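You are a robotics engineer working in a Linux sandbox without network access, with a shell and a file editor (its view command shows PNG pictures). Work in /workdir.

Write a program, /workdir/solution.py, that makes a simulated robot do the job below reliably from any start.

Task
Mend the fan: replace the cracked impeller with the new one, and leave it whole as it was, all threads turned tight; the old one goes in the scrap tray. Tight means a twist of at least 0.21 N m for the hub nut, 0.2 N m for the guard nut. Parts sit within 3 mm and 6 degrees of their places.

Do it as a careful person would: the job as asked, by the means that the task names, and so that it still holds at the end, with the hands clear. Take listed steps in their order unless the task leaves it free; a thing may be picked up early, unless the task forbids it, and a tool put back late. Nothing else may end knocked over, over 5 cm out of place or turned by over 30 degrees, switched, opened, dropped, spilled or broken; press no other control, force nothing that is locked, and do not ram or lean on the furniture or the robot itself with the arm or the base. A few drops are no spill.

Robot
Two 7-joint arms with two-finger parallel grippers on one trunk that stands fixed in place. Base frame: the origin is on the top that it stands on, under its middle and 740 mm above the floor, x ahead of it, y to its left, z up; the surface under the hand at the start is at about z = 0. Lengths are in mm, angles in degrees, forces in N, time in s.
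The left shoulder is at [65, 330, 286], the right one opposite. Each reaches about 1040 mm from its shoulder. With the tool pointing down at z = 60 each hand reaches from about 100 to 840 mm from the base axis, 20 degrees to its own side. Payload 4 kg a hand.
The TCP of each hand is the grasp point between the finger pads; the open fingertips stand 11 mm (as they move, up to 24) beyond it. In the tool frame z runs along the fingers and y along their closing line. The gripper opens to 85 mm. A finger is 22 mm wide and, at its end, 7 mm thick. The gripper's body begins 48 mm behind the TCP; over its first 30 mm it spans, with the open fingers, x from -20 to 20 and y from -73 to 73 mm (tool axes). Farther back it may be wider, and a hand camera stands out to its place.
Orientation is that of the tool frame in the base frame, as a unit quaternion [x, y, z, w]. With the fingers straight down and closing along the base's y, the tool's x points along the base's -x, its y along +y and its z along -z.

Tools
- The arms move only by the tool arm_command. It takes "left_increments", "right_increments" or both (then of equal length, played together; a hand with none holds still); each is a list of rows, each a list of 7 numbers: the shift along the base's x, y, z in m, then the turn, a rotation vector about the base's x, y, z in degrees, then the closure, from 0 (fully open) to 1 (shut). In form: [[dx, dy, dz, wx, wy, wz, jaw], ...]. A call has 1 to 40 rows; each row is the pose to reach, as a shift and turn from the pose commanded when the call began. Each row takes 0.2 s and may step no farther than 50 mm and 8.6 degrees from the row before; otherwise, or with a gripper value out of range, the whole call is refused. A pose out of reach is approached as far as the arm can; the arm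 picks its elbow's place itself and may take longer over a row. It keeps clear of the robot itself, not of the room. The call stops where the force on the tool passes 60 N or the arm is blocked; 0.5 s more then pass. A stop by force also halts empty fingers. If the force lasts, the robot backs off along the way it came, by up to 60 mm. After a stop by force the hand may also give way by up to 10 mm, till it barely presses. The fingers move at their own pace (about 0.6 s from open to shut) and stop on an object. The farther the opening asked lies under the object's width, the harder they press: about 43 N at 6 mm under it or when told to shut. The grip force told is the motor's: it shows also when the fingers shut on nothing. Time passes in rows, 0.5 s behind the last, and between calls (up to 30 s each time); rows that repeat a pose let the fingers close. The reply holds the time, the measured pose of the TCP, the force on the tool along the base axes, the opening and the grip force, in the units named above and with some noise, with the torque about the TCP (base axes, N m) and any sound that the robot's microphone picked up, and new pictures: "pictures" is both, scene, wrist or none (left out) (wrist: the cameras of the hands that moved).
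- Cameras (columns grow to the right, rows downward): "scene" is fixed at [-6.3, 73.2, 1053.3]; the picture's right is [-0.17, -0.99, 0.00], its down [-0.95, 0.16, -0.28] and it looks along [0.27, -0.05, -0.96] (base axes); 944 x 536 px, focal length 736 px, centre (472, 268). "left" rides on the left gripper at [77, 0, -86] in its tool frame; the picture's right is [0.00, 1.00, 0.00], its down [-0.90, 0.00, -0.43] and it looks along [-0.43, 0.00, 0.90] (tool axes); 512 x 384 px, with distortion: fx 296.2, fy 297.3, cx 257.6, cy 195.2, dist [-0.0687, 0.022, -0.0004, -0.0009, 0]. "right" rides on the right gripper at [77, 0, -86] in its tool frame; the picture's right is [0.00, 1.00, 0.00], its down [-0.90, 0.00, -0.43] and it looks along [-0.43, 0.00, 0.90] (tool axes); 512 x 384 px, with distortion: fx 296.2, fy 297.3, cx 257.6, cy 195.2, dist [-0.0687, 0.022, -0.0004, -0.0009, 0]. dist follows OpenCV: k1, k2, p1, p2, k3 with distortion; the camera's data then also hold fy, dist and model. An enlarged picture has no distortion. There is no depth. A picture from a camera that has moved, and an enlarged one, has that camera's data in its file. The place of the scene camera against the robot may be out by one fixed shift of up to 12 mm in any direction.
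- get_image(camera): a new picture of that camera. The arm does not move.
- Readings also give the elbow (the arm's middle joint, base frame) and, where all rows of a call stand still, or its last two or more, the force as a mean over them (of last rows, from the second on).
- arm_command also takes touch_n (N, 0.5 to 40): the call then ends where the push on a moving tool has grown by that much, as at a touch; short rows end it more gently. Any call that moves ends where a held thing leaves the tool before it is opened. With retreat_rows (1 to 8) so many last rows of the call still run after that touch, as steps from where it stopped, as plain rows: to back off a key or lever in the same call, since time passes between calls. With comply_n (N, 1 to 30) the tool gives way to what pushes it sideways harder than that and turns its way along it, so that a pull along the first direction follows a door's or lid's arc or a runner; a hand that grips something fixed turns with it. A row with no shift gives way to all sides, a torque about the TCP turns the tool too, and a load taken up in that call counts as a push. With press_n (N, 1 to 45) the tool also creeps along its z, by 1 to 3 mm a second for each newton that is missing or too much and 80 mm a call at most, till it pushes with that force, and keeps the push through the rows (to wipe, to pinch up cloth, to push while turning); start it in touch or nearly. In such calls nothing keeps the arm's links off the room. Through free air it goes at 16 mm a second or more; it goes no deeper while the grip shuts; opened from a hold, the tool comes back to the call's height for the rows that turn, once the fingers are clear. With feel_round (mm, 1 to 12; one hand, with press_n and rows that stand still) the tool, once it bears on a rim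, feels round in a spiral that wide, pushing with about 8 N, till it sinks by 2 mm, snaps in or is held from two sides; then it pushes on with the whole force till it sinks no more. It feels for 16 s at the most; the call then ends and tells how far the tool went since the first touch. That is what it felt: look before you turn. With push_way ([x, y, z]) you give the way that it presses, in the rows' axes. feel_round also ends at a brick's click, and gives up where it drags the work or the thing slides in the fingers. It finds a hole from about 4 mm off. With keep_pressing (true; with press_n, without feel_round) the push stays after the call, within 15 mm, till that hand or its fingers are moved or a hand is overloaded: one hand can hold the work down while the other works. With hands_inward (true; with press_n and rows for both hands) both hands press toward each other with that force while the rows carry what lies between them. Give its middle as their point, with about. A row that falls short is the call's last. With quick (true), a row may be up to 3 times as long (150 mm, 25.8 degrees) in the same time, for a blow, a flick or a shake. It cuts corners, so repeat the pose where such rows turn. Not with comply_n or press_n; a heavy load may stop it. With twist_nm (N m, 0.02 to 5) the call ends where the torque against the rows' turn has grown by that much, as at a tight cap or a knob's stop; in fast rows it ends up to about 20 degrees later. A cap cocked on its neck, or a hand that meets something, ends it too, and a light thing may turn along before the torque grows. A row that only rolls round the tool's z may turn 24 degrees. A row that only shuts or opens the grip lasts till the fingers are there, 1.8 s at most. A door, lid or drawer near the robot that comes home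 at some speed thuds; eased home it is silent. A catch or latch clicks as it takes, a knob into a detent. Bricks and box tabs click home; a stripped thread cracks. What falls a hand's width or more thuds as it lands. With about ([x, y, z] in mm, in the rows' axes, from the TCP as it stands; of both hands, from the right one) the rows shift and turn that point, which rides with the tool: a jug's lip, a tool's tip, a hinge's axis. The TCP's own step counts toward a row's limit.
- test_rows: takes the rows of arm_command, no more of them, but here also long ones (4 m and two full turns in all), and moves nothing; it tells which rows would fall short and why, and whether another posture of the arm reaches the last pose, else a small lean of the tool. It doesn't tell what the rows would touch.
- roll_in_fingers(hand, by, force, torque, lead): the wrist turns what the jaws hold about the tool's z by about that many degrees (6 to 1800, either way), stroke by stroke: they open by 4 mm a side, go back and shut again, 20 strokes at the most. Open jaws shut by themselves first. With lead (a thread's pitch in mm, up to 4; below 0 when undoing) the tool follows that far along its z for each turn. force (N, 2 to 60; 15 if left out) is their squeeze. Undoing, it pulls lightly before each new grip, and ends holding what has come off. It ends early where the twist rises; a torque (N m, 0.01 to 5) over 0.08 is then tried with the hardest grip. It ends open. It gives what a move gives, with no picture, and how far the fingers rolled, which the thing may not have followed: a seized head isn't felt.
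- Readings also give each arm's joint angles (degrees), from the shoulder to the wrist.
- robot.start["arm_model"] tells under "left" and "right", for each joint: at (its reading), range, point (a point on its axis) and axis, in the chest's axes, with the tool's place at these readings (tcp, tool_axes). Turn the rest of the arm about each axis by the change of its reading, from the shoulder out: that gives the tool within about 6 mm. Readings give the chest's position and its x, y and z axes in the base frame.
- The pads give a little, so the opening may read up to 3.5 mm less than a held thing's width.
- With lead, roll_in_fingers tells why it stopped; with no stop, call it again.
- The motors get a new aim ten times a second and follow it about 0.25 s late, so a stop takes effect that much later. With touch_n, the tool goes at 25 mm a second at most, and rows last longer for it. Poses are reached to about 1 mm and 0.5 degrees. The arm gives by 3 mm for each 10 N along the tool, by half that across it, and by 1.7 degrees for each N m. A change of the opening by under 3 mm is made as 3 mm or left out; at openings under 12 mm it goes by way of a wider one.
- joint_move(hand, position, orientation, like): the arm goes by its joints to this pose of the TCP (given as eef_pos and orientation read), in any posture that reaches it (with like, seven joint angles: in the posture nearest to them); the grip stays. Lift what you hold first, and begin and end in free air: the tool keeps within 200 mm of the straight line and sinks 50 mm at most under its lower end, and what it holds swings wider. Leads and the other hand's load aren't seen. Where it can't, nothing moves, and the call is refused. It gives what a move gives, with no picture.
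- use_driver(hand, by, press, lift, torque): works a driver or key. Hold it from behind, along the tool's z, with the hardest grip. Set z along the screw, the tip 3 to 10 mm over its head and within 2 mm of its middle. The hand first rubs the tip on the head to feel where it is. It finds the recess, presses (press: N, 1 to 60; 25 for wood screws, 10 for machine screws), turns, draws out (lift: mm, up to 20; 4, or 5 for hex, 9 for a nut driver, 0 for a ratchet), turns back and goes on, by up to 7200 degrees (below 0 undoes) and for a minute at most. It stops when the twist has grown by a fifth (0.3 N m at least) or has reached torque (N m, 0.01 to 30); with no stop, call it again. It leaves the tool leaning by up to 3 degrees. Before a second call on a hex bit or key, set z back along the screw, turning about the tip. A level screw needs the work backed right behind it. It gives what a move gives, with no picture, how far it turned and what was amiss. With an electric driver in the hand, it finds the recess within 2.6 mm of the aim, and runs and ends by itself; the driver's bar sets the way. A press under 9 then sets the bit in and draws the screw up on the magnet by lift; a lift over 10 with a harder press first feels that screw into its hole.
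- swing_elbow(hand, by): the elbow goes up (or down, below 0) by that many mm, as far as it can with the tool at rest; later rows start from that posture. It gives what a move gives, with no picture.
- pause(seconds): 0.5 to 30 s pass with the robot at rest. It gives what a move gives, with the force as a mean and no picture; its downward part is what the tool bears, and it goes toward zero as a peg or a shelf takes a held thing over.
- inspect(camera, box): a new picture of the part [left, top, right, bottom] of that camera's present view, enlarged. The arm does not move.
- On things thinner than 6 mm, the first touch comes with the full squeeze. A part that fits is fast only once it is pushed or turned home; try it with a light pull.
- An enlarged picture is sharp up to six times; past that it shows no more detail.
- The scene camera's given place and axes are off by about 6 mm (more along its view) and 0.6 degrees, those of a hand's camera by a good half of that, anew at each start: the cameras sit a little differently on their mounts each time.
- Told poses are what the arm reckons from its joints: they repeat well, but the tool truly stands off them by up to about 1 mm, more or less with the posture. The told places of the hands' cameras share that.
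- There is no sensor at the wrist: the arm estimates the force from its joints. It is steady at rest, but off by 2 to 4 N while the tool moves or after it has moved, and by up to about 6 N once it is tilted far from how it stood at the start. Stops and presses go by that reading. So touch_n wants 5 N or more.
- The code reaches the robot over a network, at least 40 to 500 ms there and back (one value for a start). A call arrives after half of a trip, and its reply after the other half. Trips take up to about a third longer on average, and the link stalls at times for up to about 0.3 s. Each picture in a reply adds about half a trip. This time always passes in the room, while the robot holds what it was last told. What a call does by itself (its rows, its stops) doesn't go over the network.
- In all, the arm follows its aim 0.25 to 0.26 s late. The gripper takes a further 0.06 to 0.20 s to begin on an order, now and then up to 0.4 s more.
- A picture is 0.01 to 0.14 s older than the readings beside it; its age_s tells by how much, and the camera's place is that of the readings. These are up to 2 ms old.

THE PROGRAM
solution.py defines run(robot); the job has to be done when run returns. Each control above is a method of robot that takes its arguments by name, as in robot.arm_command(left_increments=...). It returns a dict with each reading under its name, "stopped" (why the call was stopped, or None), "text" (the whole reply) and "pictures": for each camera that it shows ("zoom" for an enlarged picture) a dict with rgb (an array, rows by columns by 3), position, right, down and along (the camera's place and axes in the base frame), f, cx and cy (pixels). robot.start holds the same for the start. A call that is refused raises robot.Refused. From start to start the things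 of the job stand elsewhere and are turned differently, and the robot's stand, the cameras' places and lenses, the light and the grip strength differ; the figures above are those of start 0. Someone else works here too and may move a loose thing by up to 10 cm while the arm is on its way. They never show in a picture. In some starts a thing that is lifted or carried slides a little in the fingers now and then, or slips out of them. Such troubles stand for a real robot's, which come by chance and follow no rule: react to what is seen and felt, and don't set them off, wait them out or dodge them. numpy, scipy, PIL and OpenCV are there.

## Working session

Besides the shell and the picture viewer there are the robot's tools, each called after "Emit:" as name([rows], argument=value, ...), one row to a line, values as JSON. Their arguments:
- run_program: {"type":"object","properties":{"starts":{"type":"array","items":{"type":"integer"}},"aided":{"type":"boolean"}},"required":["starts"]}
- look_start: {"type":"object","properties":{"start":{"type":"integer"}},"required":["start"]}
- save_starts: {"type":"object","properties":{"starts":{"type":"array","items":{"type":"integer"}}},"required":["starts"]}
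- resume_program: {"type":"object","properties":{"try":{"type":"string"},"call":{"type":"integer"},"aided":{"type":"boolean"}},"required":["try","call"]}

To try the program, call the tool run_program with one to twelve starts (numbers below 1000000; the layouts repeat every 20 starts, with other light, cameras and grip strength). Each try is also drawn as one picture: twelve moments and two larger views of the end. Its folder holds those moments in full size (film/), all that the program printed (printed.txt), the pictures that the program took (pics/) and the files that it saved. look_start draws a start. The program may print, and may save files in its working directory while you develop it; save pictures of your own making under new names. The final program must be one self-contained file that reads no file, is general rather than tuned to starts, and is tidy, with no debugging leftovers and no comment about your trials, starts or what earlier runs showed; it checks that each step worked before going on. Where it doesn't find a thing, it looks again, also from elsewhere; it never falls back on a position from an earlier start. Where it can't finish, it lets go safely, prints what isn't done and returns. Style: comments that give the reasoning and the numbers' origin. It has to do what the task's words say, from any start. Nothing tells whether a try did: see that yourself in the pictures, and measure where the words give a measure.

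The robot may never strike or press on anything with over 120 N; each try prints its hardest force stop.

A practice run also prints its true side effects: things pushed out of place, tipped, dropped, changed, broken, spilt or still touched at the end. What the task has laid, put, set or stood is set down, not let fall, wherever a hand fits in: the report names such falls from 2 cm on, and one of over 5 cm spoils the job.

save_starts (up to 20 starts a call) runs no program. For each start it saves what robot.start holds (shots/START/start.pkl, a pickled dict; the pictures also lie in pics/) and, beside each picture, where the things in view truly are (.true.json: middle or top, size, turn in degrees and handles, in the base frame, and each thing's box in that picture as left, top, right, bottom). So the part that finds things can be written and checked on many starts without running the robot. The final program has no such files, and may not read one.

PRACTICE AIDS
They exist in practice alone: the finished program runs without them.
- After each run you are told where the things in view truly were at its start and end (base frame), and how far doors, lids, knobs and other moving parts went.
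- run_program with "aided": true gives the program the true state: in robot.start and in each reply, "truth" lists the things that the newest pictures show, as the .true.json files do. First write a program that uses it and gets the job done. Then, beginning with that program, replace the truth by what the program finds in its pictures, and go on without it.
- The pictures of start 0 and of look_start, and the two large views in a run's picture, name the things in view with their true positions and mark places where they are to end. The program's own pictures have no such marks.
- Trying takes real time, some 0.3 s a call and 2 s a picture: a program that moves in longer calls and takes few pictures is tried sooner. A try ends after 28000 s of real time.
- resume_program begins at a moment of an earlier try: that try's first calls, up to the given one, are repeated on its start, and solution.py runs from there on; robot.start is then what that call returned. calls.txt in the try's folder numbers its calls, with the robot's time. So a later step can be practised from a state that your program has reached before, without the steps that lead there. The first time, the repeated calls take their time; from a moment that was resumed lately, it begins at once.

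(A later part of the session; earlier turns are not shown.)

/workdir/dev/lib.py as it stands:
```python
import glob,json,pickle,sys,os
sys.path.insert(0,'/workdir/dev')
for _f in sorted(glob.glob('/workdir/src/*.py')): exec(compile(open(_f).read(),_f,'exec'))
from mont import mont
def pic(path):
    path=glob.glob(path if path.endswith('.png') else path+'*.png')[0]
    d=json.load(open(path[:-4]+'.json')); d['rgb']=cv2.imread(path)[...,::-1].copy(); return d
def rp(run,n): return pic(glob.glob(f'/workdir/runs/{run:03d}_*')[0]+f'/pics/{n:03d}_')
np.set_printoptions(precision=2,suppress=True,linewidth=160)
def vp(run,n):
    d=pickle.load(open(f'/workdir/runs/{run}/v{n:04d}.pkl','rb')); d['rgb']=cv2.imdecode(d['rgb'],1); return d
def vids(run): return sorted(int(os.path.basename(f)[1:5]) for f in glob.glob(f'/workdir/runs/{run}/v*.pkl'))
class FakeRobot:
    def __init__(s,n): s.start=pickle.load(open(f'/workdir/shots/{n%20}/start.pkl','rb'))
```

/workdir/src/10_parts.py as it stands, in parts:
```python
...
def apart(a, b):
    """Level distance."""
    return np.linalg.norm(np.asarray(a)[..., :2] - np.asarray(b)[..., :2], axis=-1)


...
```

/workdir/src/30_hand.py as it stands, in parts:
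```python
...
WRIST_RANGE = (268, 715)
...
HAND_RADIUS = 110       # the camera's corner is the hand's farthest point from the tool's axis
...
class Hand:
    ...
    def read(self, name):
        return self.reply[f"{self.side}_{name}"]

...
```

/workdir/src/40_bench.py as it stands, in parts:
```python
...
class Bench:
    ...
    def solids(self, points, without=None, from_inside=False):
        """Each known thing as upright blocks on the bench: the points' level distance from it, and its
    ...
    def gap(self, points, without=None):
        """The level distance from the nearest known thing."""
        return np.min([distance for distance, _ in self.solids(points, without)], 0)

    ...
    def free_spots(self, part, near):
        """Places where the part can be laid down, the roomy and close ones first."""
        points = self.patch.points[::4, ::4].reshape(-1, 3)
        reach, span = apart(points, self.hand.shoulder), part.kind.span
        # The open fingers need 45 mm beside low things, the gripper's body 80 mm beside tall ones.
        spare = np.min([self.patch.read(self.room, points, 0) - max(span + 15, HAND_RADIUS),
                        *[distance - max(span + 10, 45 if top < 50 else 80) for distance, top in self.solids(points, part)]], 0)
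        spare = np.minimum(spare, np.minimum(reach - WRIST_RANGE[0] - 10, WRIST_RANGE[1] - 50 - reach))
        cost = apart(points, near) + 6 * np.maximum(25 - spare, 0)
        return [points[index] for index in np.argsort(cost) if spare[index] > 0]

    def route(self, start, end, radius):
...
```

```bash
cd /workdir; sed -n 1,280p src/50_job.py
```

```text
# ---------------------------------------------------------------- the job

HIGH = 410      # a height of the TCP from which a move by the joints stays over all tall things
HOVER = 55      # from this far over a grip, the fingers hide nothing of the part
STROKE = 150    # the wrist turns a nut this far to each side of twist 0; the last joint ends at 175
STEP_LIMIT = 70     # the plain job takes 12 steps, and a mishap adds up to 6


class Job:
    def __init__(self, robot):
        self.robot = robot
        self.hands = [Hand(robot, side) for side in ("right", "left")]
        self.hand = self.bench = self.hold = self.old = self.new = None
        self.parts = []
        self.blades = 0.0       # the heading of the old impeller's blades in the fan

    # ---- survey

    def scene(self):
        return View(self.robot.get_image(camera="scene")["pictures"]["scene"])

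    def park(self, hand):
        """High up beside the arm's own base, on its outer side."""
        hand.move(at(hand.aim, HIGH))
        place = at(hand.shoulder + 320 * direction(-70 * hand.mirror), HIGH + 30)
        if not (hand.swing(place, 120 * hand.mirror, 0) or hand.glide([place], hand.twist, 0)):
            raise Stuck(f"the {hand.side} arm can't stand aside")

    def look_down(self, xy, toward=None, picture=True):
        """A picture straight down on a place, or as near to it as the arm gets, its top `toward` a heading."""
        hand = self.hand
        yaw = hand.yaw_for(xy, 0) if toward is None else toward + 180
        place = at(xy, HIGH) - at(attitude(yaw, CAMERA_TILT).apply(hand.camera_place), 0)
        twist = float(np.clip(hand.twist_for(place, yaw), -135, 135))
        for _ in range(30):
            length = hand.posture(place, twist, CAMERA_TILT)[0]
            if length > WRIST_RANGE[1]:
                place = place - 20 * direction(heading(place - hand.shoulder))
            elif length < WRIST_RANGE[0] or apart(place, hand.shoulder) < 250:
                place = place + 20 * direction(heading(place - hand.shoulder))
        if hand.aim[2] < HIGH - 10:
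            hand.move(at(hand.aim, HIGH))
        if hand.opening < FULL_OPENING:
            hand.set_opening(FULL_OPENING)
        if not hand.swing(place, twist, CAMERA_TILT):
            hand.glide([place], twist, CAMERA_TILT)
        return hand.look() if picture else None

    def find_fan(self):
        """The guard's first, rough fit: in the start's pictures, else from above, by each hand in turn."""
        middle = np.array([350.0, 0.0, GUARD_Z + GUARD.face])

        def views():
            for camera in ("scene", "right", "left"):
                yield View(self.robot.start["pictures"][camera])
            for self.hand in self.hands:
                for angle in (45, 0):
                    yield self.look_down(self.hand.shoulder + 380 * direction(angle * self.hand.mirror), 0)
                    yield self.scene()

        for view in views():
            for fit in find_guard(view, middle, 850):
                return fit
        raise Stuck("the fan isn't to be seen")

    def measure_studs(self, guard):
        """Find the studs to a fraction of a millimetre. The camera sits some mm off its told place; as
        the hand turns, that error turns with it while the nuts stay, so both come out of one fit."""
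        hand, top = self.hand, GUARD_NUT_Z + GUARD_NUT.face
        nuts = np.array([at(guard.middle + side * STUD_RADIUS * direction(guard.turn), top) for side in (-1, 1)])
        sightings = []

        def misfit(values):
            """In units of what is to be expected: 0.2 mm a sighting; 4 mm and 0.35 degrees for the mount."""
            errors = [values[:3] / 4, values[3:6] / 0.35]
            for picture, pixel, index in sightings:
                view, point = View(picture, values[:6]), at(values[6 + 2 * index:], top)
                errors.append((view.project(point) - pixel) * view.pixel_size(point) / 0.2)
            return np.concatenate(errors)

        def sight(index):
            view = hand.look_closely(nuts[index], 36)
            for fit in find_round(view, GUARD_NUT, nuts[index], 24)[:1]:
                nuts[index] = (nuts[index] + fit.middle) / 2
                sightings.append((view.picture, view.project(fit.middle), index))

        # From over the middle both nuts show at once, which tells how the camera is turned.
        hand.glide([at(guard.middle, HIGH)], wrap(hand.twist_for(guard.middle, guard.turn - 90), 180), 0)
        hand.move(at(guard.middle, 225))
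        sight(0)
        sight(1)
        for index, twists in ((1, (-100, 0, 100)), (0, (100, 0, -100))):
            hand.glide([at(nuts[index], 180)], twists[0], 0)
            for twist in twists:
                hand.roll(twist - hand.twist)
                sight(index)
        if min(sum(index == i for *_, index in sightings) for i in (0, 1)) < 2:
            raise Stuck("the guard's nuts aren't to be seen")
        values = least_squares(misfit, [0] * 6 + [*nuts[:, :2].flat], loss="soft_l1", f_scale=2).x
        hand.mount = values[:6]
        return [at(values[6:], GUARD_NUT_Z), at(values[8:], GUARD_NUT_Z)]

    def survey(self):
        """Find the fan, the tray, the new impeller and the bare bench between them."""
        guard = self.find_fan()
        ends = [at(guard.middle + side * STUD_RADIUS * direction(guard.turn), 130) for side in (-1, 1)]
        able = [hand for hand in self.hands if all(hand.reaches(p) for p in (*ends, at(guard.middle, 80)))]
        if not able:
            raise Stuck("neither arm reaches all of the fan")
        self.hand = able[0]
        self.park(next(hand for hand in self.hands if hand is not self.hand))
        guard = (find_guard(self.look_down(guard.middle), guard.middle, 60) or [guard])[0]
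        bench = self.bench = Bench(self.measure_studs(guard), self.hand)

        # The tray and the new impeller lie to the fan's two sides. Each view shows 350 mm toward its top.
        views = [self.look_down(bench.fan + [30, side, 0], toward) for side, toward in ((-300, -90), (90, -90), (180, 90))]
        for view in views:
            bench.note_bare(view)
        views += [self.scene(), View(self.robot.start["pictures"]["scene"])]

        # The blades cover 60 % of their disc. Half of a whole thing's score is enough for a first place.
        score, foot = max((spot_new_impeller(view, bench.fan, 550) for view in views), key=lambda item: item[0])
        if score < 0.25:
            raise Stuck("the new impeller isn't to be seen")
        score, bench.tray, bench.tray_turn = max((spot_tray(view, bench.fan, 500) for view in views),
                                                 key=lambda item: item[0])
        if score < 0.45:
            raise Stuck("the scrap tray isn't to be seen")

        # From the top of the stack down.
        self.parts = bench.parts = [
            *[Part("guard nut", GUARD_NUT, stud, STUD_TIP) for stud in bench.studs],
            Part("guard", GUARD, at(bench.fan, GUARD_Z), STUD_TIP, bench.fan_turn),
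            Part("hub nut", HUB_NUT, at(bench.fan, HUB_NUT_Z), SHAFT_TIP),
            Part("collar", COLLAR, at(bench.fan, COLLAR_Z), SHAFT_TIP),
            Part("cracked impeller", OLD_IMPELLER, at(bench.fan, IMPELLER_Z), SHAFT_TIP),
            Part("new impeller", NEW_IMPELLER, at(bench.fan, IMPELLER_Z), SHAFT_TIP)]
        self.old, self.new = self.parts[-2:]
        self.new.foot, self.new.state = foot, State.LAID
        bench.close_survey()

    # ---- keeping track of things

    def close_view(self, part, within):
        hand, kind = self.hand, part.kind
        return hand.look() if kind is GUARD else hand.look_closely(part.face, kind.width / 2 + within + 4)

    def sight(self, part, within, view=None):
        """Look for an upright part close to where it should be, and note its place. Returns whether it is there."""
        view, kind = view or self.close_view(part, within), part.kind
        for fit in find(view, kind, part.face, within)[:1]:
            face = fit.middle
            # Its size tells its distance, but only to 1 %. The camera looks aslant, so a part that
            # truly is at another height also appears shifted.
            if abs(fit.scale - 1) > 0.012 and apart(face, part.face) > 1:
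                face = view.origin + (face - view.origin) / fit.scale
            part.foot = face - kind.face * UP
            if kind is GUARD:
                part.turn += wrap(fit.turn - part.turn, 180)
            return True
        return False

    def likely_places(self, part, near):
        """The three places that look most like the part from above, within 400 mm of where it last was."""
        hand, kind = self.hand, part.kind
        top = self.look_down(near)
        views = [top] if kind is GUARD else hand.look_in_tiles()
        # It may lie on the bench, on the impeller or on top of the fan.
        guesses = [(score - apart(place, part.foot) / 2500, place) for view, z in product(views, (12, 62, 108))
                   for score, place in guess_places(view, kind, z) if score > 0.5 and apart(place, part.foot) < 400]
        # The other guard nut is like this one, and the plug is like one that lies on its side.
        passed = [other.middle for other in self.parts if other.kind is kind and other is not part]
        passed += [self.bench.plug] if kind is GUARD_NUT else []
        places = []
        for _, place in sorted(guesses, key=lambda guess: -guess[0]):
            if all(apart(top.at_height(place, other[2]), other) > 15 for other in passed + places):
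                places.append(place)
        return top, places[:3]

    def locate(self, part, top, place):
        """Look at a likely place from above and from four sides: (score, foot, axis)."""
        hand, kind = self.hand, part.kind
        outward = heading(place - hand.shoulder)
        views = []
        for shift in [np.zeros(3)] + [140 * direction(outward + angle) for angle in (0, 90, 180, 270)]:
            self.look_down(place + shift, picture=False)
            views.append(hand.look_closely(place, kind.radius + 45))
        return fit_pose(top, views, kind, place)

    def search(self, part):
        """Find a part that isn't where it was, however it lies."""
        bench, kind = self.bench, part.kind
        covered = kind in (HUB_NUT, COLLAR) and State.FITTED in (self.old.state, self.new.state)
        # A part in full view scores 0.9, the guard with its thin wires 0.75, and clutter two thirds of that.
        full = 0.75 if kind is GUARD else 0.9
        shifts = [(0, 0), bench.fan[:2] - part.foot[:2]] + [(-200, 0), (0, -200), (200, 0), (0, 200)] * (not covered)
        best = (0, None, None)
        for shift in shifts:
            top, places = self.likely_places(part, at(part.foot[:2] + shift, 0))
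            for place in places:
                best = max(best, self.locate(part, top, place), key=lambda fit: fit[0])
                if best[0] > 0.92 * full:
                    break
            if best[0] > 0.85 * full:
                break
        score, foot, axis = best
        if score < (0.85 if covered else 0.72) * full:
            if not covered:
                raise Stuck(f"the {part.name} isn't to be found")
            part.state = State.BURIED
            return
        middle = foot + kind.height / 2 * axis
        # Which end is the top shows only from close by; till then, take the likelier one.
        axis = -axis if axis @ (UP if abs(axis[2]) > 0.5 else part.axis) < 0 else axis
        # A small part's outline hardly changes with the first 14 degrees of lean.
        part.axis = UP if axis[2] > np.cos(np.radians(14 if kind.small else 5)) else axis
        part.foot, part.state = middle - kind.height / 2 * part.axis, State.FOUND
        if part.upright and part.foot[2] < 3.5 and bench.gap(part.foot, part) > kind.span + 3:
            part.foot[2], part.state = 0, State.LAID
        elif covered and apart(middle, bench.fan) < SHROUD_RADII[0] and middle[2] < IMPELLER_Z + 8:
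            part.state = State.BURIED

    def find_tray(self):
        bench = self.bench
        for shift in ((0, 0), (-120, 0), (0, 150), (120, 0)):
            score, middle, turn = spot_tray(self.look_down(at(bench.tray[:2] + shift, 0)), bench.tray, 200)
            if score > 0.5:
                bench.tray, bench.tray_turn = middle, turn
                return
        raise Stuck("the scrap tray isn't to be found")

    # ---- moving about

    def travel(self, place, yaw, tilt):
        """Up, across and down to a pose, 20 mm over all that is known and round all that isn't."""
        hand, bench, hold = self.hand, self.bench, self.hold
        twist = hand.twist_for(place, yaw)
        tilts = [hand.tilt, min(hand.tilt, 30), min(tilt, 30), tilt]      # tilted farther, the wrist would sweep wide
        part, span, hang = None, 0, tip_reach(0) + 4
        if hold:
            part, span = hold.part, hold.part.kind.span
            lean = min(np.abs(np.array(tilts) - hold.grip.end_tilt).max(), 90)
            hang = max(hang, np.linalg.norm(hold.foot) + span * np.sin(np.radians(lean)))
        radius = max(span + 10, HAND_RADIUS)
        way = bench.route(hand.aim, place, radius + 10 + 1.5 * np.abs(tilts[1:3]).max())
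        level = max(max(bench.highest_along(way, radius, part), TRAY_RIM) + 20 + hang, place[2])
        nearest = apart(way, hand.shoulder).min()
        if nearest < WRIST_RANGE[0]:        # close to its base the arm has room to fold only higher up
            level = max(level, hand.shoulder[2] - HAND_LENGTH + np.sqrt(WRIST_RANGE[0] ** 2 - nearest ** 2))

        if hand.aim[2] < level - 1:
            hand.move(at(hand.aim, level))
            if hand.position[2] < level - 15:
                raise Mishap
        if tilts[1] < tilts[0]:
            hand.glide([hand.aim], hand.twist, tilts[1])
        over = at(place, level)
        hand.glide([at(way[len(way) // 2], (hand.aim[2] + level) / 2), over], twist, tilts[2])
        if tilts[2] < tilts[3]:
            hand.glide([over], twist, tilt)
        # Rows let the elbow drift sideways, and may run the wrist into the end of a joint.
        if not hand.is_at(over, twist, tilt) or (not hold and abs(hand.read("joint angles")[2]) > 20 + abs(twist) / 4):
            hand.move(hand.aim + 30 * UP)
            hand.swing(over + 30 * UP, twist, tilt)
            if not hand.is_at(over + 30 * UP, twist, tilt):
                raise Mishap
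        if hand.aim[2] > place[2] and not hand.move(place):
            raise Mishap

    # ---- gripping and setting down

    def grip(self, part, goal=None):
        """Look, go down round the part, shut the fingers, and undo it if it is on its thread.
        Returns whether it is held; if not, its state tells what was found instead."""
        hand, kind = self.hand, part.kind
        grip, expected = choose_grip(part, hand, self.bench, goal), part.foot
        part.missed.append(grip.yaw)
        if part.state is State.FOUND:       # it may lie in a tight place, so feel the way from higher up
            self.travel(grip.place + 120 * UP, grip.yaw, grip.tilt)
```

```bash
cd /workdir; sed -n 281,560p src/50_job.py; cat dev/t7.py dev/x2.py dev/tail.py dev/build.sh
```

```text
            hand.set_opening(grip.width + PLAY)
            hand.lower(grip.place[2] + HOVER)
        else:
            self.travel(grip.place + HOVER * UP, grip.yaw, grip.tilt)
            hand.set_opening(grip.width + PLAY)

        view = self.close_view(part, 15)
        if kind.small and part.state is not State.FITTED and shows_underside(view, part):
            part.foot, part.axis, part.state, part.missed = part.face, -part.axis, State.FOUND, []
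            return False
        seen = part.upright and self.sight(part, 15, view)
        if not seen and part.state is State.LAID and len(part.missed) < 3:
            part.state = State.ASTRAY
            return False
        if seen and part in (self.old, self.new):
            part.turn = blade_turn(hand.look(), part.foot)

        place = grip.place + part.foot - expected
        hand.settle(at(place, hand.aim[2] if part.state is State.FOUND else place[2] + 25))
        # What is seen of a fallen part's height may be 3 mm out.
        if hand.lower(place[2]) < place[2] + 4:
            if part.on_pin:
                hand.settle(place)
            if hand.shut_on(grip.width):
                self.hold, part.missed = Hold(part, hand, grip), []
                if kind.tight and part.on_pin:
                    self.unscrew()
                return True
            hand.set_opening(grip.width + PLAY)
        if part.state is not State.FITTED:
            part.state = State.ASTRAY
        return False

    def check_hold(self):
        """A part may slide in the fingers, so see how it sits now. Returns whether it shows, upright."""
        self.hold.carry()
        seen = self.hold.part.upright and self.sight(self.hold.part, 10)
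        if seen:
            self.hold.note()
        return seen

    def let_go(self, state, spot=None):
        """Open the fingers from a part that rests on a spot, and rise."""
        hand, hold, part = self.hand, self.hold, self.hold.part
        hold.carry()
        if spot is not None and part.upright:
            part.foot[2] = spot[2]
        part.state, self.hold = state, None
        hand.set_opening(hold.grip.width + PLAY)
        hand.move(hand.aim + HOVER * UP)

    def let_be(self):
        """After a mishap: lower what is still held till it bears, and leave it to be looked for."""
        if self.hold:
            with suppress(Mishap):
                if self.hand.held_width:
                    self.hand.lower(0)
            self.let_go(State.ASTRAY)

    def bring_down(self, spot, yaw):
        """Lower the held part onto a spot till it bears. Returns how far over the spot that is."""
        place, _ = self.hold.hand_pose(spot, yaw)
        self.travel(place + (TRAY_RIM + 12) * UP, yaw, self.hold.grip.end_tilt)
        return self.hand.lower(place[2] - 10) - place[2]

    def lay_aside(self):
        bench, hold, part = self.bench, self.hold, self.hold.part
        # No loose thing is under 10 mm high. A fallen part is held less exactly, and tilted fingertips may touch first.
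        slack = 15 if part.state is State.FOUND else 7
        for _ in range(4):
            options = ((spot, hold.best_yaw(bench, spot)) for spot in bench.free_spots(part, hold.carry()))
            spot, yaw = next((option for option in options if option[1] is not None), (None, None))
            if spot is None:
                break
            early = self.bring_down(spot, yaw)
            if early < slack:
                return self.let_go(State.LAID if hold.hand_pose(spot, yaw)[1][2] > 0.5 else State.ASTRAY, spot)
            # Something lies there, or the part has slid in the fingers: then it bears as early elsewhere.
            bench.taken.append((spot, 15))
            slack = early + 3
        raise Stuck(f"there is no room on the bench for the {part.name}")

    def slip_on(self, yaw):
        """Slide the held part down its pin, or pins, till it bears. Returns whether it went on."""
        hand, hold, part = self.hand, self.hold, self.hold.part
        over, turn = at(part.seat, part.tip + 4), yaw + hold.turn
        self.travel(hold.hand_pose(over + 10 * UP, yaw)[0], yaw, hold.grip.end_tilt)
        if not self.check_hold():
            return False
        hand.roll(wrap(turn - hold.turn - hand.yaw))
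        # The countersink takes up an error of about 1 mm. Beyond that, try places round about.
        for radius, angle in [(0, 0), *product((1.3, 2.6), range(0, 360, 60))]:
            if radius and not angle:
                self.check_hold()
            above = hold.hand_pose(over + radius * direction(angle), hand.yaw)[0]
            hand.settle(above)
            hand.lower(hold.hand_pose(part.seat, hand.yaw)[0][2] - 6)
            if hold.carry()[2] < part.tip - 3:
                return True
            hand.move(above)
        return False

    # ---- threads

    def stroke(self, way, pull):
        """Turn the held nut to the end of the wrist's stroke, undoing for `way` 1, with the aim rising
        `pull` mm more than the thread. Returns how much of that the hand followed: under 0.6 mm while
        the nut runs on its thread, and over 1.5 mm if it is off or the pads slide on it."""
        hand, nut = self.hand, self.hold.part
        angle = way * STROKE - hand.twist
        lead, start = PITCH * angle / 360, hand.position[2]
        hand.roll(angle, lead + pull, self.hold.foot)
        nut.foot[2] = max(nut.foot[2] + lead, nut.seat[2])
        return hand.position[2] - start - lead

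    def regrip(self, twist):
        hand, nut = self.hand, self.hold.part
        place, _ = grip_place(nut, attitude(0, 0))
        if hand.held_width:
            hand.set_opening(nut.kind.width + 10)
        hand.roll(twist - hand.twist, place[2] - hand.aim[2])
        hand.settle(place)
        self.hold.note()
        if not hand.shut_on(nut.kind.width):
            raise Mishap

    def comes_off(self):
        """A light pull: 2.5 mm of aim make 8 N."""
        start = self.hand.position[2]
        self.hand.move(at(self.hand.aim, max(start, self.hand.aim[2]) + 2.5))
        return self.hand.position[2] - start > 1.1

    def unscrew(self):
        for _ in range(14):     # the threads are 8 strokes long
            if self.stroke(1, 2.5) > 1.2 and self.comes_off():
                return
            self.regrip(-STROKE)
        raise Stuck(f"the {self.hold.part.name} doesn't come off")

    def is_tight(self):
        """Turn the nut on in short strokes and read the twist, against the reading with open fingers.
        One such difference scatters by 0.14 N m, so go on till their mean is clear of the limit."""
        hand, nut, twists = self.hand, self.hold.part, []
        for count in range(1, 13):
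            self.regrip(15)
            hand.roll(-30)
            loaded = hand.read("ft_torque")[2]
            hand.set_opening(nut.kind.width + 10)
            twists.append(loaded - hand.read("ft_torque")[2])
            if count >= 3 and np.mean(twists) - 0.2 / np.sqrt(count) > nut.kind.tight:
                break
        return np.mean(twists) > nut.kind.tight

    def screw_on(self):
        """Start the held nut on its thread and run it down till the pads slide on it, which at the full
        grip takes nearly twice the twist that the task asks. Returns whether it took the thread."""
        hand, nut = self.hand, self.hold.part
        for _ in range(4):
            self.stroke(-1, -1.5)
            nut.foot, start = at(nut.seat, self.hold.carry()[2]), hand.position[2]
            if not self.comes_off():
                break
            hand.roll(STROKE - hand.twist, about=self.hold.foot)
            hand.lower(start - 3)
        else:
            return False
        for _ in range(14):
            self.regrip(STROKE)
            if self.stroke(-1, 2.5) > 1.0 and self.is_tight():
                return True
        print(f"The {nut.name}'s twist stays under {nut.kind.tight} N m by the readings.")
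        return True

    # ---- the steps

    def take_off(self, part):
        if self.grip(part):
            self.lay_aside()

    def scrap(self):
        bench, old = self.bench, self.old
        self.find_tray()
        fitted = old.state is State.FITTED
        if not self.grip(old, bench.tray + 45 * UP):
            return
        if fitted:
            self.blades = old.turn
        yaw = self.hold.best_yaw(bench, bench.tray)
        # If the tray was moved meanwhile, the blades come down on its rim.
        if yaw is None or self.bring_down(bench.tray, yaw) > 10:
            return self.lay_aside()
        self.let_go(State.SCRAPPED, bench.tray)
        seen = self.sight(old, 15)
        self.find_tray()
        # The tray is 20 mm wider than the blades to each side, and its place is known to 8 mm.
        if not seen or outside_box(old.foot, bench.tray, bench.tray_turn, 28, 28) > 0:
            old.state = State.ASTRAY

    def put_on(self, part):
        if not self.grip(part):
            return
        hold, kind, yaws = self.hold, part.kind, None
        if kind is GUARD:
            yaws = self.bench.fan_turn - hold.turn + np.array([0, 180])
        elif part is self.new:      # the blades stand as the old ones did
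            yaws = self.blades - hold.turn + np.arange(0, 360, BLADE_PITCH)
        yaw = None if kind.tight and hold.grip.end_tilt else hold.best_yaw(self.bench, part.seat, yaws)
        # A part that could only be taken awkwardly is taken again from a better place.
        if yaw is None or not self.slip_on(yaw) or (kind.tight and not self.screw_on()):
            return self.lay_aside()
        self.let_go(State.FITTED, part.seat)
        part.foot = part.seat.copy()
        if not self.sight(part, 8) or np.linalg.norm(part.foot - part.seat) > 3:
            part.state = State.ASTRAY

    def step(self):
        """Do what is due next. Returns whether anything was."""
        astray, found, buried, fitted, laid = ([part for part in self.parts if part.state is state] for state in (
            State.ASTRAY, State.FOUND, State.BURIED, State.FITTED, State.LAID))
        # The stack comes down to get at the old impeller, or at what has fallen under the new one.
        in_the_way = [part for part in fitted if part is not self.old] if buried or self.old in fitted else []
        if astray:
            self.search(astray[0])
        elif found or in_the_way:
            self.take_off((found + in_the_way)[0])
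        elif self.old.state is not State.SCRAPPED:
            self.scrap()
        elif buried:
            self.search(buried[0])
        elif laid:
            self.put_on(laid[-1])
        else:
            return False
        return True

    def mend(self):
        self.survey()
        for _ in range(STEP_LIMIT):
            try:
                if not self.step():
                    return
            except Mishap:
                self.let_be()
        raise Stuck("too much went wrong")

    def stand_clear(self):
        if self.hand:
            self.let_be()
            self.hand.move(at(self.hand.aim, max(self.hand.aim[2], 300)))


def run(robot):
    job = Job(robot)
    try:
        job.mend()
        job.stand_clear()
    except (Stuck, robot.Refused) as reason:
        job.stand_clear()
        print(f"The fan isn't mended: {reason}.")
        for part in job.parts:
            print(f"The {part.name} is {part.state.value}.")
from lib import *
import time
r=FakeRobot(2); hand=Hand(r,'right'); studs=[np.array([325,-120,105.]),np.array([325,80,105.])]
b=Bench(studs,hand); b.tray=np.array([272,234,4.]); b.bare[:]=(b.patch.points[...,0]<490)&(b.patch.points[...,0]>-80)&(b.patch.distance((0,0))>70)&(b.patch.distance(hand.shoulder)>70)&(b.patch.points[...,1]>-650)
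P=b.parts=[*[Part("guard nut", GUARD_NUT, stud, STUD_TIP) for stud in b.studs],Part("guard", GUARD, at(b.fan, GUARD_Z), STUD_TIP, b.fan_turn),Part("hub nut", HUB_NUT, at(b.fan, HUB_NUT_Z), SHAFT_TIP),Part("collar", COLLAR, at(b.fan, COLLAR_Z), SHAFT_TIP),Part("old", OLD_IMPELLER, at(b.fan, IMPELLER_Z), SHAFT_TIP),Part("new", NEW_IMPELLER, at(b.fan, IMPELLER_Z), SHAFT_TIP)]
P[-1].foot=np.array([210,-241,0.]); b.close_survey()
def show(p,goal=None):
    t=time.time(); g=choose_grip(p,hand,b,goal); R=attitude(g.yaw,g.tilt); c=b.crowding(p,hand_shell(g.width+PLAY),g.place,R)
    pts=g.place+R.apply(hand_shell(g.width+PLAY)); cl=np.min([np.maximum(d,pts[:,2]-top) for d,top in b.solids(pts,p,apart(g.place,b.fan)<80)],0)
    hand.reply=dict(hand.reply,right_eef_pos=g.place,right_orientation=R.as_quat()); hand.take_readings_as_aim(); h=Hold(p,hand,g); t1=time.time()
    spot,yaw=next(((s,y) for s in b.free_spots(p,p.foot) for y in [h.best_yaw(b,s)] if y is not None),(None,None))
    print(p.name,(p.middle-b.fan).round(),p.axis.round(1),'twist %.0f tilt %.0f end %.0f w %.0f crowd %.0f clear %.1f'%(hand.twist_for(g.place,g.yaw),g.tilt,g.end_tilt,g.width,c,cl.min()),hand_shell(g.width+PLAY)[cl.argmin()].round(),'x %.0f'%R.inv().apply(p.middle-g.place)[0],'spot',spot[:2],'%.0f'%hand.twist_for(spot,yaw),'t %.1f %.1f'%(t1-t,time.time()-t1)); return spot
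for p in P[:5]: p.foot=show(p); p.state=State.LAID
show(P[5],np.array([275,341,49.])); P[5].foot=b.tray; show(P[6])
def put(p,rel,ax): old=p.foot; p.axis=np.array(ax,float); p.foot=b.fan+rel-p.kind.height/2*p.axis; show(p); p.foot=old; p.axis=UP
for rel,ax in [((-60,-25,7.5),UP),((-41,-46,7.5),-UP),((-44,50,14),direction(-86)),((-60,29,14),direction(-29)),((0,62,27.5),UP),((55,20,7.5),UP),((65,0,7.5),UP),((50,20,14),direction(110))]: put(P[3],rel,ax)
for rel,ax in [((151,-130,13),direction(126)),((-114,112,13),direction(97)),((-15,-146,13),direction(-95)),((-15,-146,13),direction(85)),((-45,-140,8),-UP),((-70,80,28),UP),((60,10,113),-UP)]: put(P[0],rel,ax)
put(P[2],(9,-129,81),0.88*direction(-72)+0.47*UP); put(P[5],(3,26,70),0.777*direction(160)+0.63*UP)

def _ramp(job,tag):
    hand=job.hand; nut=job.hold.part
    def T():
        v=[job.robot.pause(seconds=0.5)['right_ft_torque'][2] for _ in range(4)]
        t=min([t for t in job.robot.get_image(camera='right')['truth'] if t['name']==nut.name],key=lambda t:apart(t['centre'],nut.foot))
        return f"{t['yaw']:.0f}/{t['centre'][2]:.0f}/{np.mean(v):.2f}"
    job.regrip(0); out=[T()]
    for a in [5]*3+[15]*3+[-10]*3+[-5]*10: hand.roll(a,a/360*1.25); out.append(T())
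    LOG('RAMP',tag,nut.name,' '.join(out))
_us,_so=Job.unscrew,Job.screw_on
def us(s):
    if s.hold.part.kind is HUB_NUT: _ramp(s,'before')
    return _us(s)
def so(s):
    r=_so(s)
    if r and s.hold.part is not s.parts[1]: _ramp(s,'after'); s.is_tight()
    return r
Job.unscrew,Job.screw_on=us,so


# ======== DEV LOGGING ========
import builtins as _b, pickle as _pk, traceback as _tb, time as _time
def LOG(*a):
    with open('log.txt','a') as f: _b.print(*a,file=f)
np.set_printoptions(precision=2,suppress=True,linewidth=200)
class _R:
    def __init__(s,r): s._r=r; s.start=r.start; s.Refused=r.Refused; s.n=0; s.side='right'
    def __getattr__(s,name):
        fn=getattr(s._r,name)
        def call(**kw):
            try: l=fn(**kw)
            except s.Refused as e:
                LOG('REFUSED',name,e); raise
            s.n+=1
            if name in('get_image','inspect'):
                for k,p in l['pictures'].items():
                    p['id']=s.n
                    d=dict(p); d['rgb']=cv2.imencode('.png',np.asarray(p['rgb'],np.uint8))[1]; _pk.dump(d,open(f'v{s.n:04d}.pkl','wb'))
                LOG(f'#{s.n} {name} {kw}')
                for t in l.get('truth',[]):
                    if any(w in t['name'] for w in('nut','collar','impeller','guard','tray')):
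                        k=(t['name'],tuple(t['centre']),t['yaw'],t['tilt'])
                        if k not in _seen: _seen.add(k); LOG('   TRUE',*k)
                return l
            side=kw.get('hand') or ('left' if 'left_increments' in kw else 'right'); g=lambda k:l[side+'_'+k]
            e=(Rot.from_quat(g('orientation'))*Rot.from_quat([0,1,0,0]).inv()).as_euler('xyz',degrees=True)
            extra=[x for x in l['text'].split('\n') if not x.startswith(('left','right','chest','clock','stopped'))]
            f=lambda v:' '.join(str(x) for x in v)
            who='/'.join(x.name for x in _tb.extract_stack()[-7:-1] if x.name not in('play','follow','w','run','_run','<lambda>'))
            LOG(f"#{s.n} {who} t{l['clock']} p[{f(g('eef_pos'))}] e[{f(np.round(e,2))}] F[{f(g('ft_force'))}] Tz {g('ft_torque')[2]} w{g('width')} g{g('finger_force')} q[{f(int(x) for x in g('joint angles'))}]",('STOP '+l['stopped'][:200]) if l['stopped'] else '',('EXTRA '+str(extra)) if extra else '')
            return l
        return call
_seen=set()
def _short(x):
    if isinstance(x,View): return f"v{x.picture.get('id')}"
    if isinstance(x,Part): return f'{x.name}<{x.state.name} {x.foot.round(1)}{"" if x.upright else x.axis}>'
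    if isinstance(x,Kind): return f'K{x.height}'
    if isinstance(x,Fit): return f'Fit({x.middle} t{x.turn:.2f} s{x.scale:.3f} sh{x.share:.2f})'
    if isinstance(x,(list,tuple)): return '['+', '.join(_short(y) for y in x)+']'
    if isinstance(x,float): return f'{x:.2f}'
    if type(x).__name__ in('Job','Hand','Bench','Hold'): return ''
    if isinstance(x,np.ndarray) and x.ndim==2: return str(x[len(x)//2])
    return str(x)[:160]
def _trace(owner,name,enter=False):
    get=(lambda:owner[name]) if isinstance(owner,dict) else (lambda:getattr(owner,name))
    try: fn=get()
    except (KeyError,AttributeError): return
    def w(*a,**k):
        if enter: LOG('>>',name,_short(a))
        try: r=fn(*a,**k)
        except Exception as e:
            LOG('  !!',name,type(e).__name__,e); raise
        if not enter or r is not None: LOG('  ==',name,_short(a),'->',_short(r))
        return r
    if isinstance(owner,dict): owner[name]=w
    else: setattr(owner,name,w)
for _n in('find_round','find_guard','blade_turn','spot_tray','spot_new_impeller','fit_pose','shows_underside','choose_grip'): _trace(globals(),_n)
_trace(Bench,'route')
for _n in list(vars(Job)):
    if callable(vars(Job)[_n]) and not _n.startswith('__') and not isinstance(vars(Job)[_n],staticmethod) and _n not in('close_view','step','regrip'): _trace(Job,_n,True)
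_run=run
def run(robot):
    try: _run(_R(robot))
    except Exception: LOG(_tb.format_exc()); raise
#!/bin/bash
cd /workdir; cat src/*.py dev/tail.py "$@" > solution.py; python3 -m py_compile solution.py; date
```

View /workdir/start0/pics/000_scene.png

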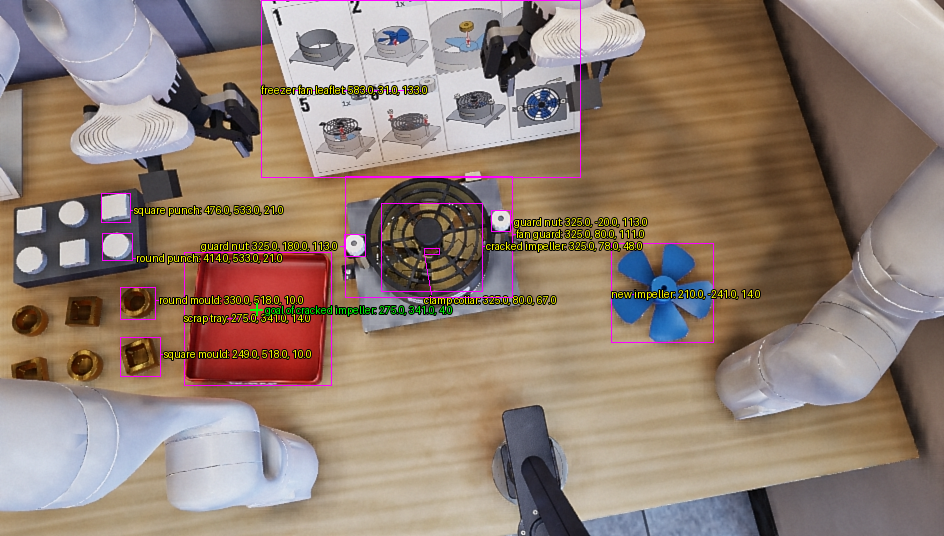

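```bash
cd /workdir/dev; sed -i "s/'spot',spot\[:2\],'%.0f'%hand.twist_for(spot,yaw)/'spot',spot if spot is None else (spot[:2],round(hand.twist_for(spot,yaw)))/" t7.py; python3 t7.py
```

```text
guard nut [   0. -100.  113.] [0. 0. 1.] twist 0 tilt 0 end 0 w 26 crowd 0 clear 3.5 [-11. -27.  22.] x 0 spot (array([ 365., -240.]), 40) t 0.0 0.0
guard nut [  0. 100. 113.] [0. 0. 1.] twist 0 tilt 0 end 0 w 26 crowd 0 clear 3.5 [-11.  20.  22.] x 0 spot (array([105., 180.]), 0) t 0.0 0.0
guard [  0.   0. 111.] [0. 0. 1.] twist -50 tilt 0 end 0 w 40 crowd 0 clear 24.7 [-11. -27.  20.] x 0 spot (array([ 325., -480.]), 0) t 0.1 0.0
hub nut [ 0.  0. 80.] [0. 0. 1.] twist 0 tilt 0 end 0 w 28 crowd 0 clear 7.0 [  0. -21.  22.] x 0 spot (array([165.,  80.]), 0) t 0.0 0.0
collar [ 0.  0. 67.] [0. 0. 1.] twist 0 tilt 0 end 0 w 28 crowd 0 clear 3.6 [ -6. -21.  22.] x -0 spot (array([105., 280.]), 0) t 0.1 0.0
old [ 0.  0. 48.] [0. 0. 1.] twist 0 tilt 5 end 5 w 38 crowd 0 clear 18.5 [-13.  59. -40.] x -1 spot None t 0.1 0.0
new [-115. -221.   14.] [0. 0. 1.] twist 0 tilt -18 end -18 w 38 crowd 0 clear 23.8 [ 108.  -24. -105.] x 9 spot None t 0.1 0.0
hub nut [-60. -25.   8.] [0. 0. 1.] twist 151 tilt 25 end 25 w 28 crowd 47 clear 0.1 [11. 28. 22.] x 0 spot (array([165.,  80.]), 40) t 1.2 0.0
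hub nut [-41. -46.   8.] [-0. -0. -1.] twist 170 tilt 25 end 25 w 28 crowd 286 clear -2.2 [-12. -31.   7.] x 0 spot (array([165.,  80.]), 40) t 1.5 0.0
hub nut [-44.  50.  14.] [ 0.1 -1.   0. ] twist 63 tilt 32 end 32 w 28 crowd 369 clear -2.8 [-12.  31.   7.] x 6 spot (array([165.,  80.]), -120) t 1.2 0.0
hub nut [-60.  29.  14.] [ 0.9 -0.5  0. ] twist 93 tilt 25 end 25 w 28 crowd 54 clear 0.9 [ 13. -67. -73.] x 6 spot (array([165.,  80.]), 120) t 0.7 0.0
hub nut [ 0. 62. 28.] [0. 0. 1.] twist 41 tilt 22 end 22 w 28 crowd 27 clear 1.4 [11. 28. 22.] x -0 spot (array([165.,  80.]), 40) t 0.8 0.0
hub nut [55. 20.  8.] [0. 0. 1.] twist -30 tilt 20 end 20 w 28 crowd 51 clear 0.5 [ 13. -64. -64.] x 0 spot (array([165.,  80.]), 40) t 1.0 0.0
hub nut [65.  0.  8.] [0. 0. 1.] twist -41 tilt 28 end 28 w 28 crowd 49 clear -0.0 [11. 28. 22.] x 0 spot (array([165.,  80.]), 40) t 1.2 0.0
hub nut [50. 20. 14.] [-0.3  0.9  0. ] twist -21 tilt 20 end 0 w 15 crowd 40 clear 2.4 [-11. -14.   1.] x 0 spot (array([165.,  80.]), -60) t 0.4 0.0
guard nut [ 151. -130.   13.] [-0.6  0.8  0. ] twist 9 tilt 32 end 0 w 16 crowd 99 clear 14.4 [-13. -28.  -7.] x 0 spot (array([ 365., -240.]), 20) t 1.0 0.0
guard nut [-114.  112.   13.] [-0.1  1.   0. ] twist 38 tilt -30 end 60 w 26 crowd 4 clear 0.3 [-11.  20.  22.] x -6 spot (array([ 45., 180.]), 80) t 0.1 0.0
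guard nut [ -15. -146.   13.] [-0.1 -1.   0. ] twist 63 tilt 60 end -30 w 26 crowd 0 clear 5.5 [-11.  27.  22.] x -6 spot (array([ 365., -220.]), -100) t 0.1 0.0
guard nut [ -15. -146.   13.] [0.1 1.  0. ] twist -130 tilt 0 end 0 w 26 crowd 10 clear 6.8 [-11. -20.  22.] x -6 spot (array([ 365., -220.]), 60) t 0.1 0.0
guard nut [ -45. -140.    8.] [-0. -0. -1.] twist -109 tilt -30 end 60 w 26 crowd 3 clear 1.0 [12. 30.  7.] x 6 spot (array([ 345., -240.]), 60) t 0.1 0.0
guard nut [-70.  80.  28.] [0. 0. 1.] twist 69 tilt 0 end 0 w 26 crowd 3 clear 5.0 [-11. -20.  22.] x -6 spot (array([ 365., -220.]), 40) t 0.1 0.0
guard nut [ 60.  10. 113.] [-0. -0. -1.] twist 49 tilt -30 end 60 w 26 crowd 0 clear 9.8 [11. 20. 22.] x 6 spot (array([ 365., -240.]), 60) t 0.1 0.0
guard [   9. -129.   81.] [ 0.3 -0.8  0.5] twist -107 tilt 0 end 62 w 40 crowd 0 clear 22.6 [-20.  27. -39.] x -10 spot (array([ 325., -480.]), -60) t 0.0 0.0
old [ 3. 26. 70.] [-0.7  0.3  0.6] twist 107 tilt 0 end 51 w 38 crowd 0 clear 3.2 [-11. -26.  20.] x -13 spot None t 0.0 0.0
```

```bash
cd /workdir; python3 - <<'E'
import sys; sys.path.insert(0,'/workdir/dev'); from sub import sub
sub('40','''        reach, span = apart(points, self.hand.shoulder), part.kind.span
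        # The open fingers need 45 mm beside low things, the gripper's body 80 mm beside tall ones.
        spare = np.min([self.patch.read(self.room, points, 0) - max(span + 15, HAND_RADIUS),
                        *[distance - max(span + 10, 45 if top < 50 else 80) for distance, top in self.solids(points, part)]], 0)
        spare = np.minimum(spare, np.minimum(reach - WRIST_RANGE[0] - 10, WRIST_RANGE[1] - 50 - reach))
        cost = apart(points, near) + 6 * np.maximum(25 - spare, 0)
        return [points[index] for index in np.argsort(cost) if spare[index] > 0]
''','''        reach, room, need = apart(points, self.hand.shoulder), self.patch.read(self.room, points, 0), part.kind.span + 10
        # The open fingers want 45 mm beside low things, the gripper's body 80 mm beside tall ones.
        spare = np.min([room - max(need + 5, HAND_RADIUS), reach - WRIST_RANGE[0] - 10, WRIST_RANGE[1] - 50 - reach,
                        *[distance - max(need, 45 if top < 50 else 80) for distance, top in self.solids(points, part)]], 0)
        cost = apart(points, near) + 6 * np.maximum(25 - spare, 0) + 1000 * (spare < 0)
        fits = (np.minimum(room, self.gap(points, part)) > need) & (reach < WRIST_RANGE[1] + 200)
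        return [points[index] for index in np.argsort(cost) if fits[index]]
''')
E
cd dev; python3 t7.py | head -8; cd ..; dev/build.sh dev/x2.py
```

```text
guard nut [   0. -100.  113.] [0. 0. 1.] twist 0 tilt 0 end 0 w 26 crowd 0 clear 3.5 [-11. -27.  22.] x 0 spot (array([ 365., -240.]), 40) t 0.0 0.0
guard nut [  0. 100. 113.] [0. 0. 1.] twist 0 tilt 0 end 0 w 26 crowd 0 clear 3.5 [-11.  20.  22.] x 0 spot (array([105., 180.]), 0) t 0.0 0.0
guard [  0.   0. 111.] [0. 0. 1.] twist -50 tilt 0 end 0 w 40 crowd 0 clear 24.7 [-11. -27.  20.] x 0 spot (array([ 325., -480.]), 0) t 0.1 0.0
hub nut [ 0.  0. 80.] [0. 0. 1.] twist 0 tilt 0 end 0 w 28 crowd 0 clear 7.0 [  0. -21.  22.] x 0 spot (array([165.,  80.]), 0) t 0.0 0.0
collar [ 0.  0. 67.] [0. 0. 1.] twist 0 tilt 0 end 0 w 28 crowd 0 clear 3.6 [ -6. -21.  22.] x -0 spot (array([105., 280.]), 0) t 0.1 0.0
old [ 0.  0. 48.] [0. 0. 1.] twist 0 tilt 5 end 5 w 38 crowd 0 clear 18.5 [-13.  59. -40.] x -1 spot (array([ 165., -560.]), -120) t 0.1 0.0
new [-115. -221.   14.] [0. 0. 1.] twist 0 tilt -18 end -18 w 38 crowd 0 clear 23.8 [ 108.  -24. -105.] x 9 spot (array([ 125., -100.]), -80) t 0.1 0.0
hub nut [-60. -25.   8.] [0. 0. 1.] twist 151 tilt 25 end 25 w 28 crowd 47 clear 0.1 [11. 28. 22.] x 0 spot (array([165.,  80.]), 40) t 1.1 0.0
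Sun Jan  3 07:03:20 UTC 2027
```

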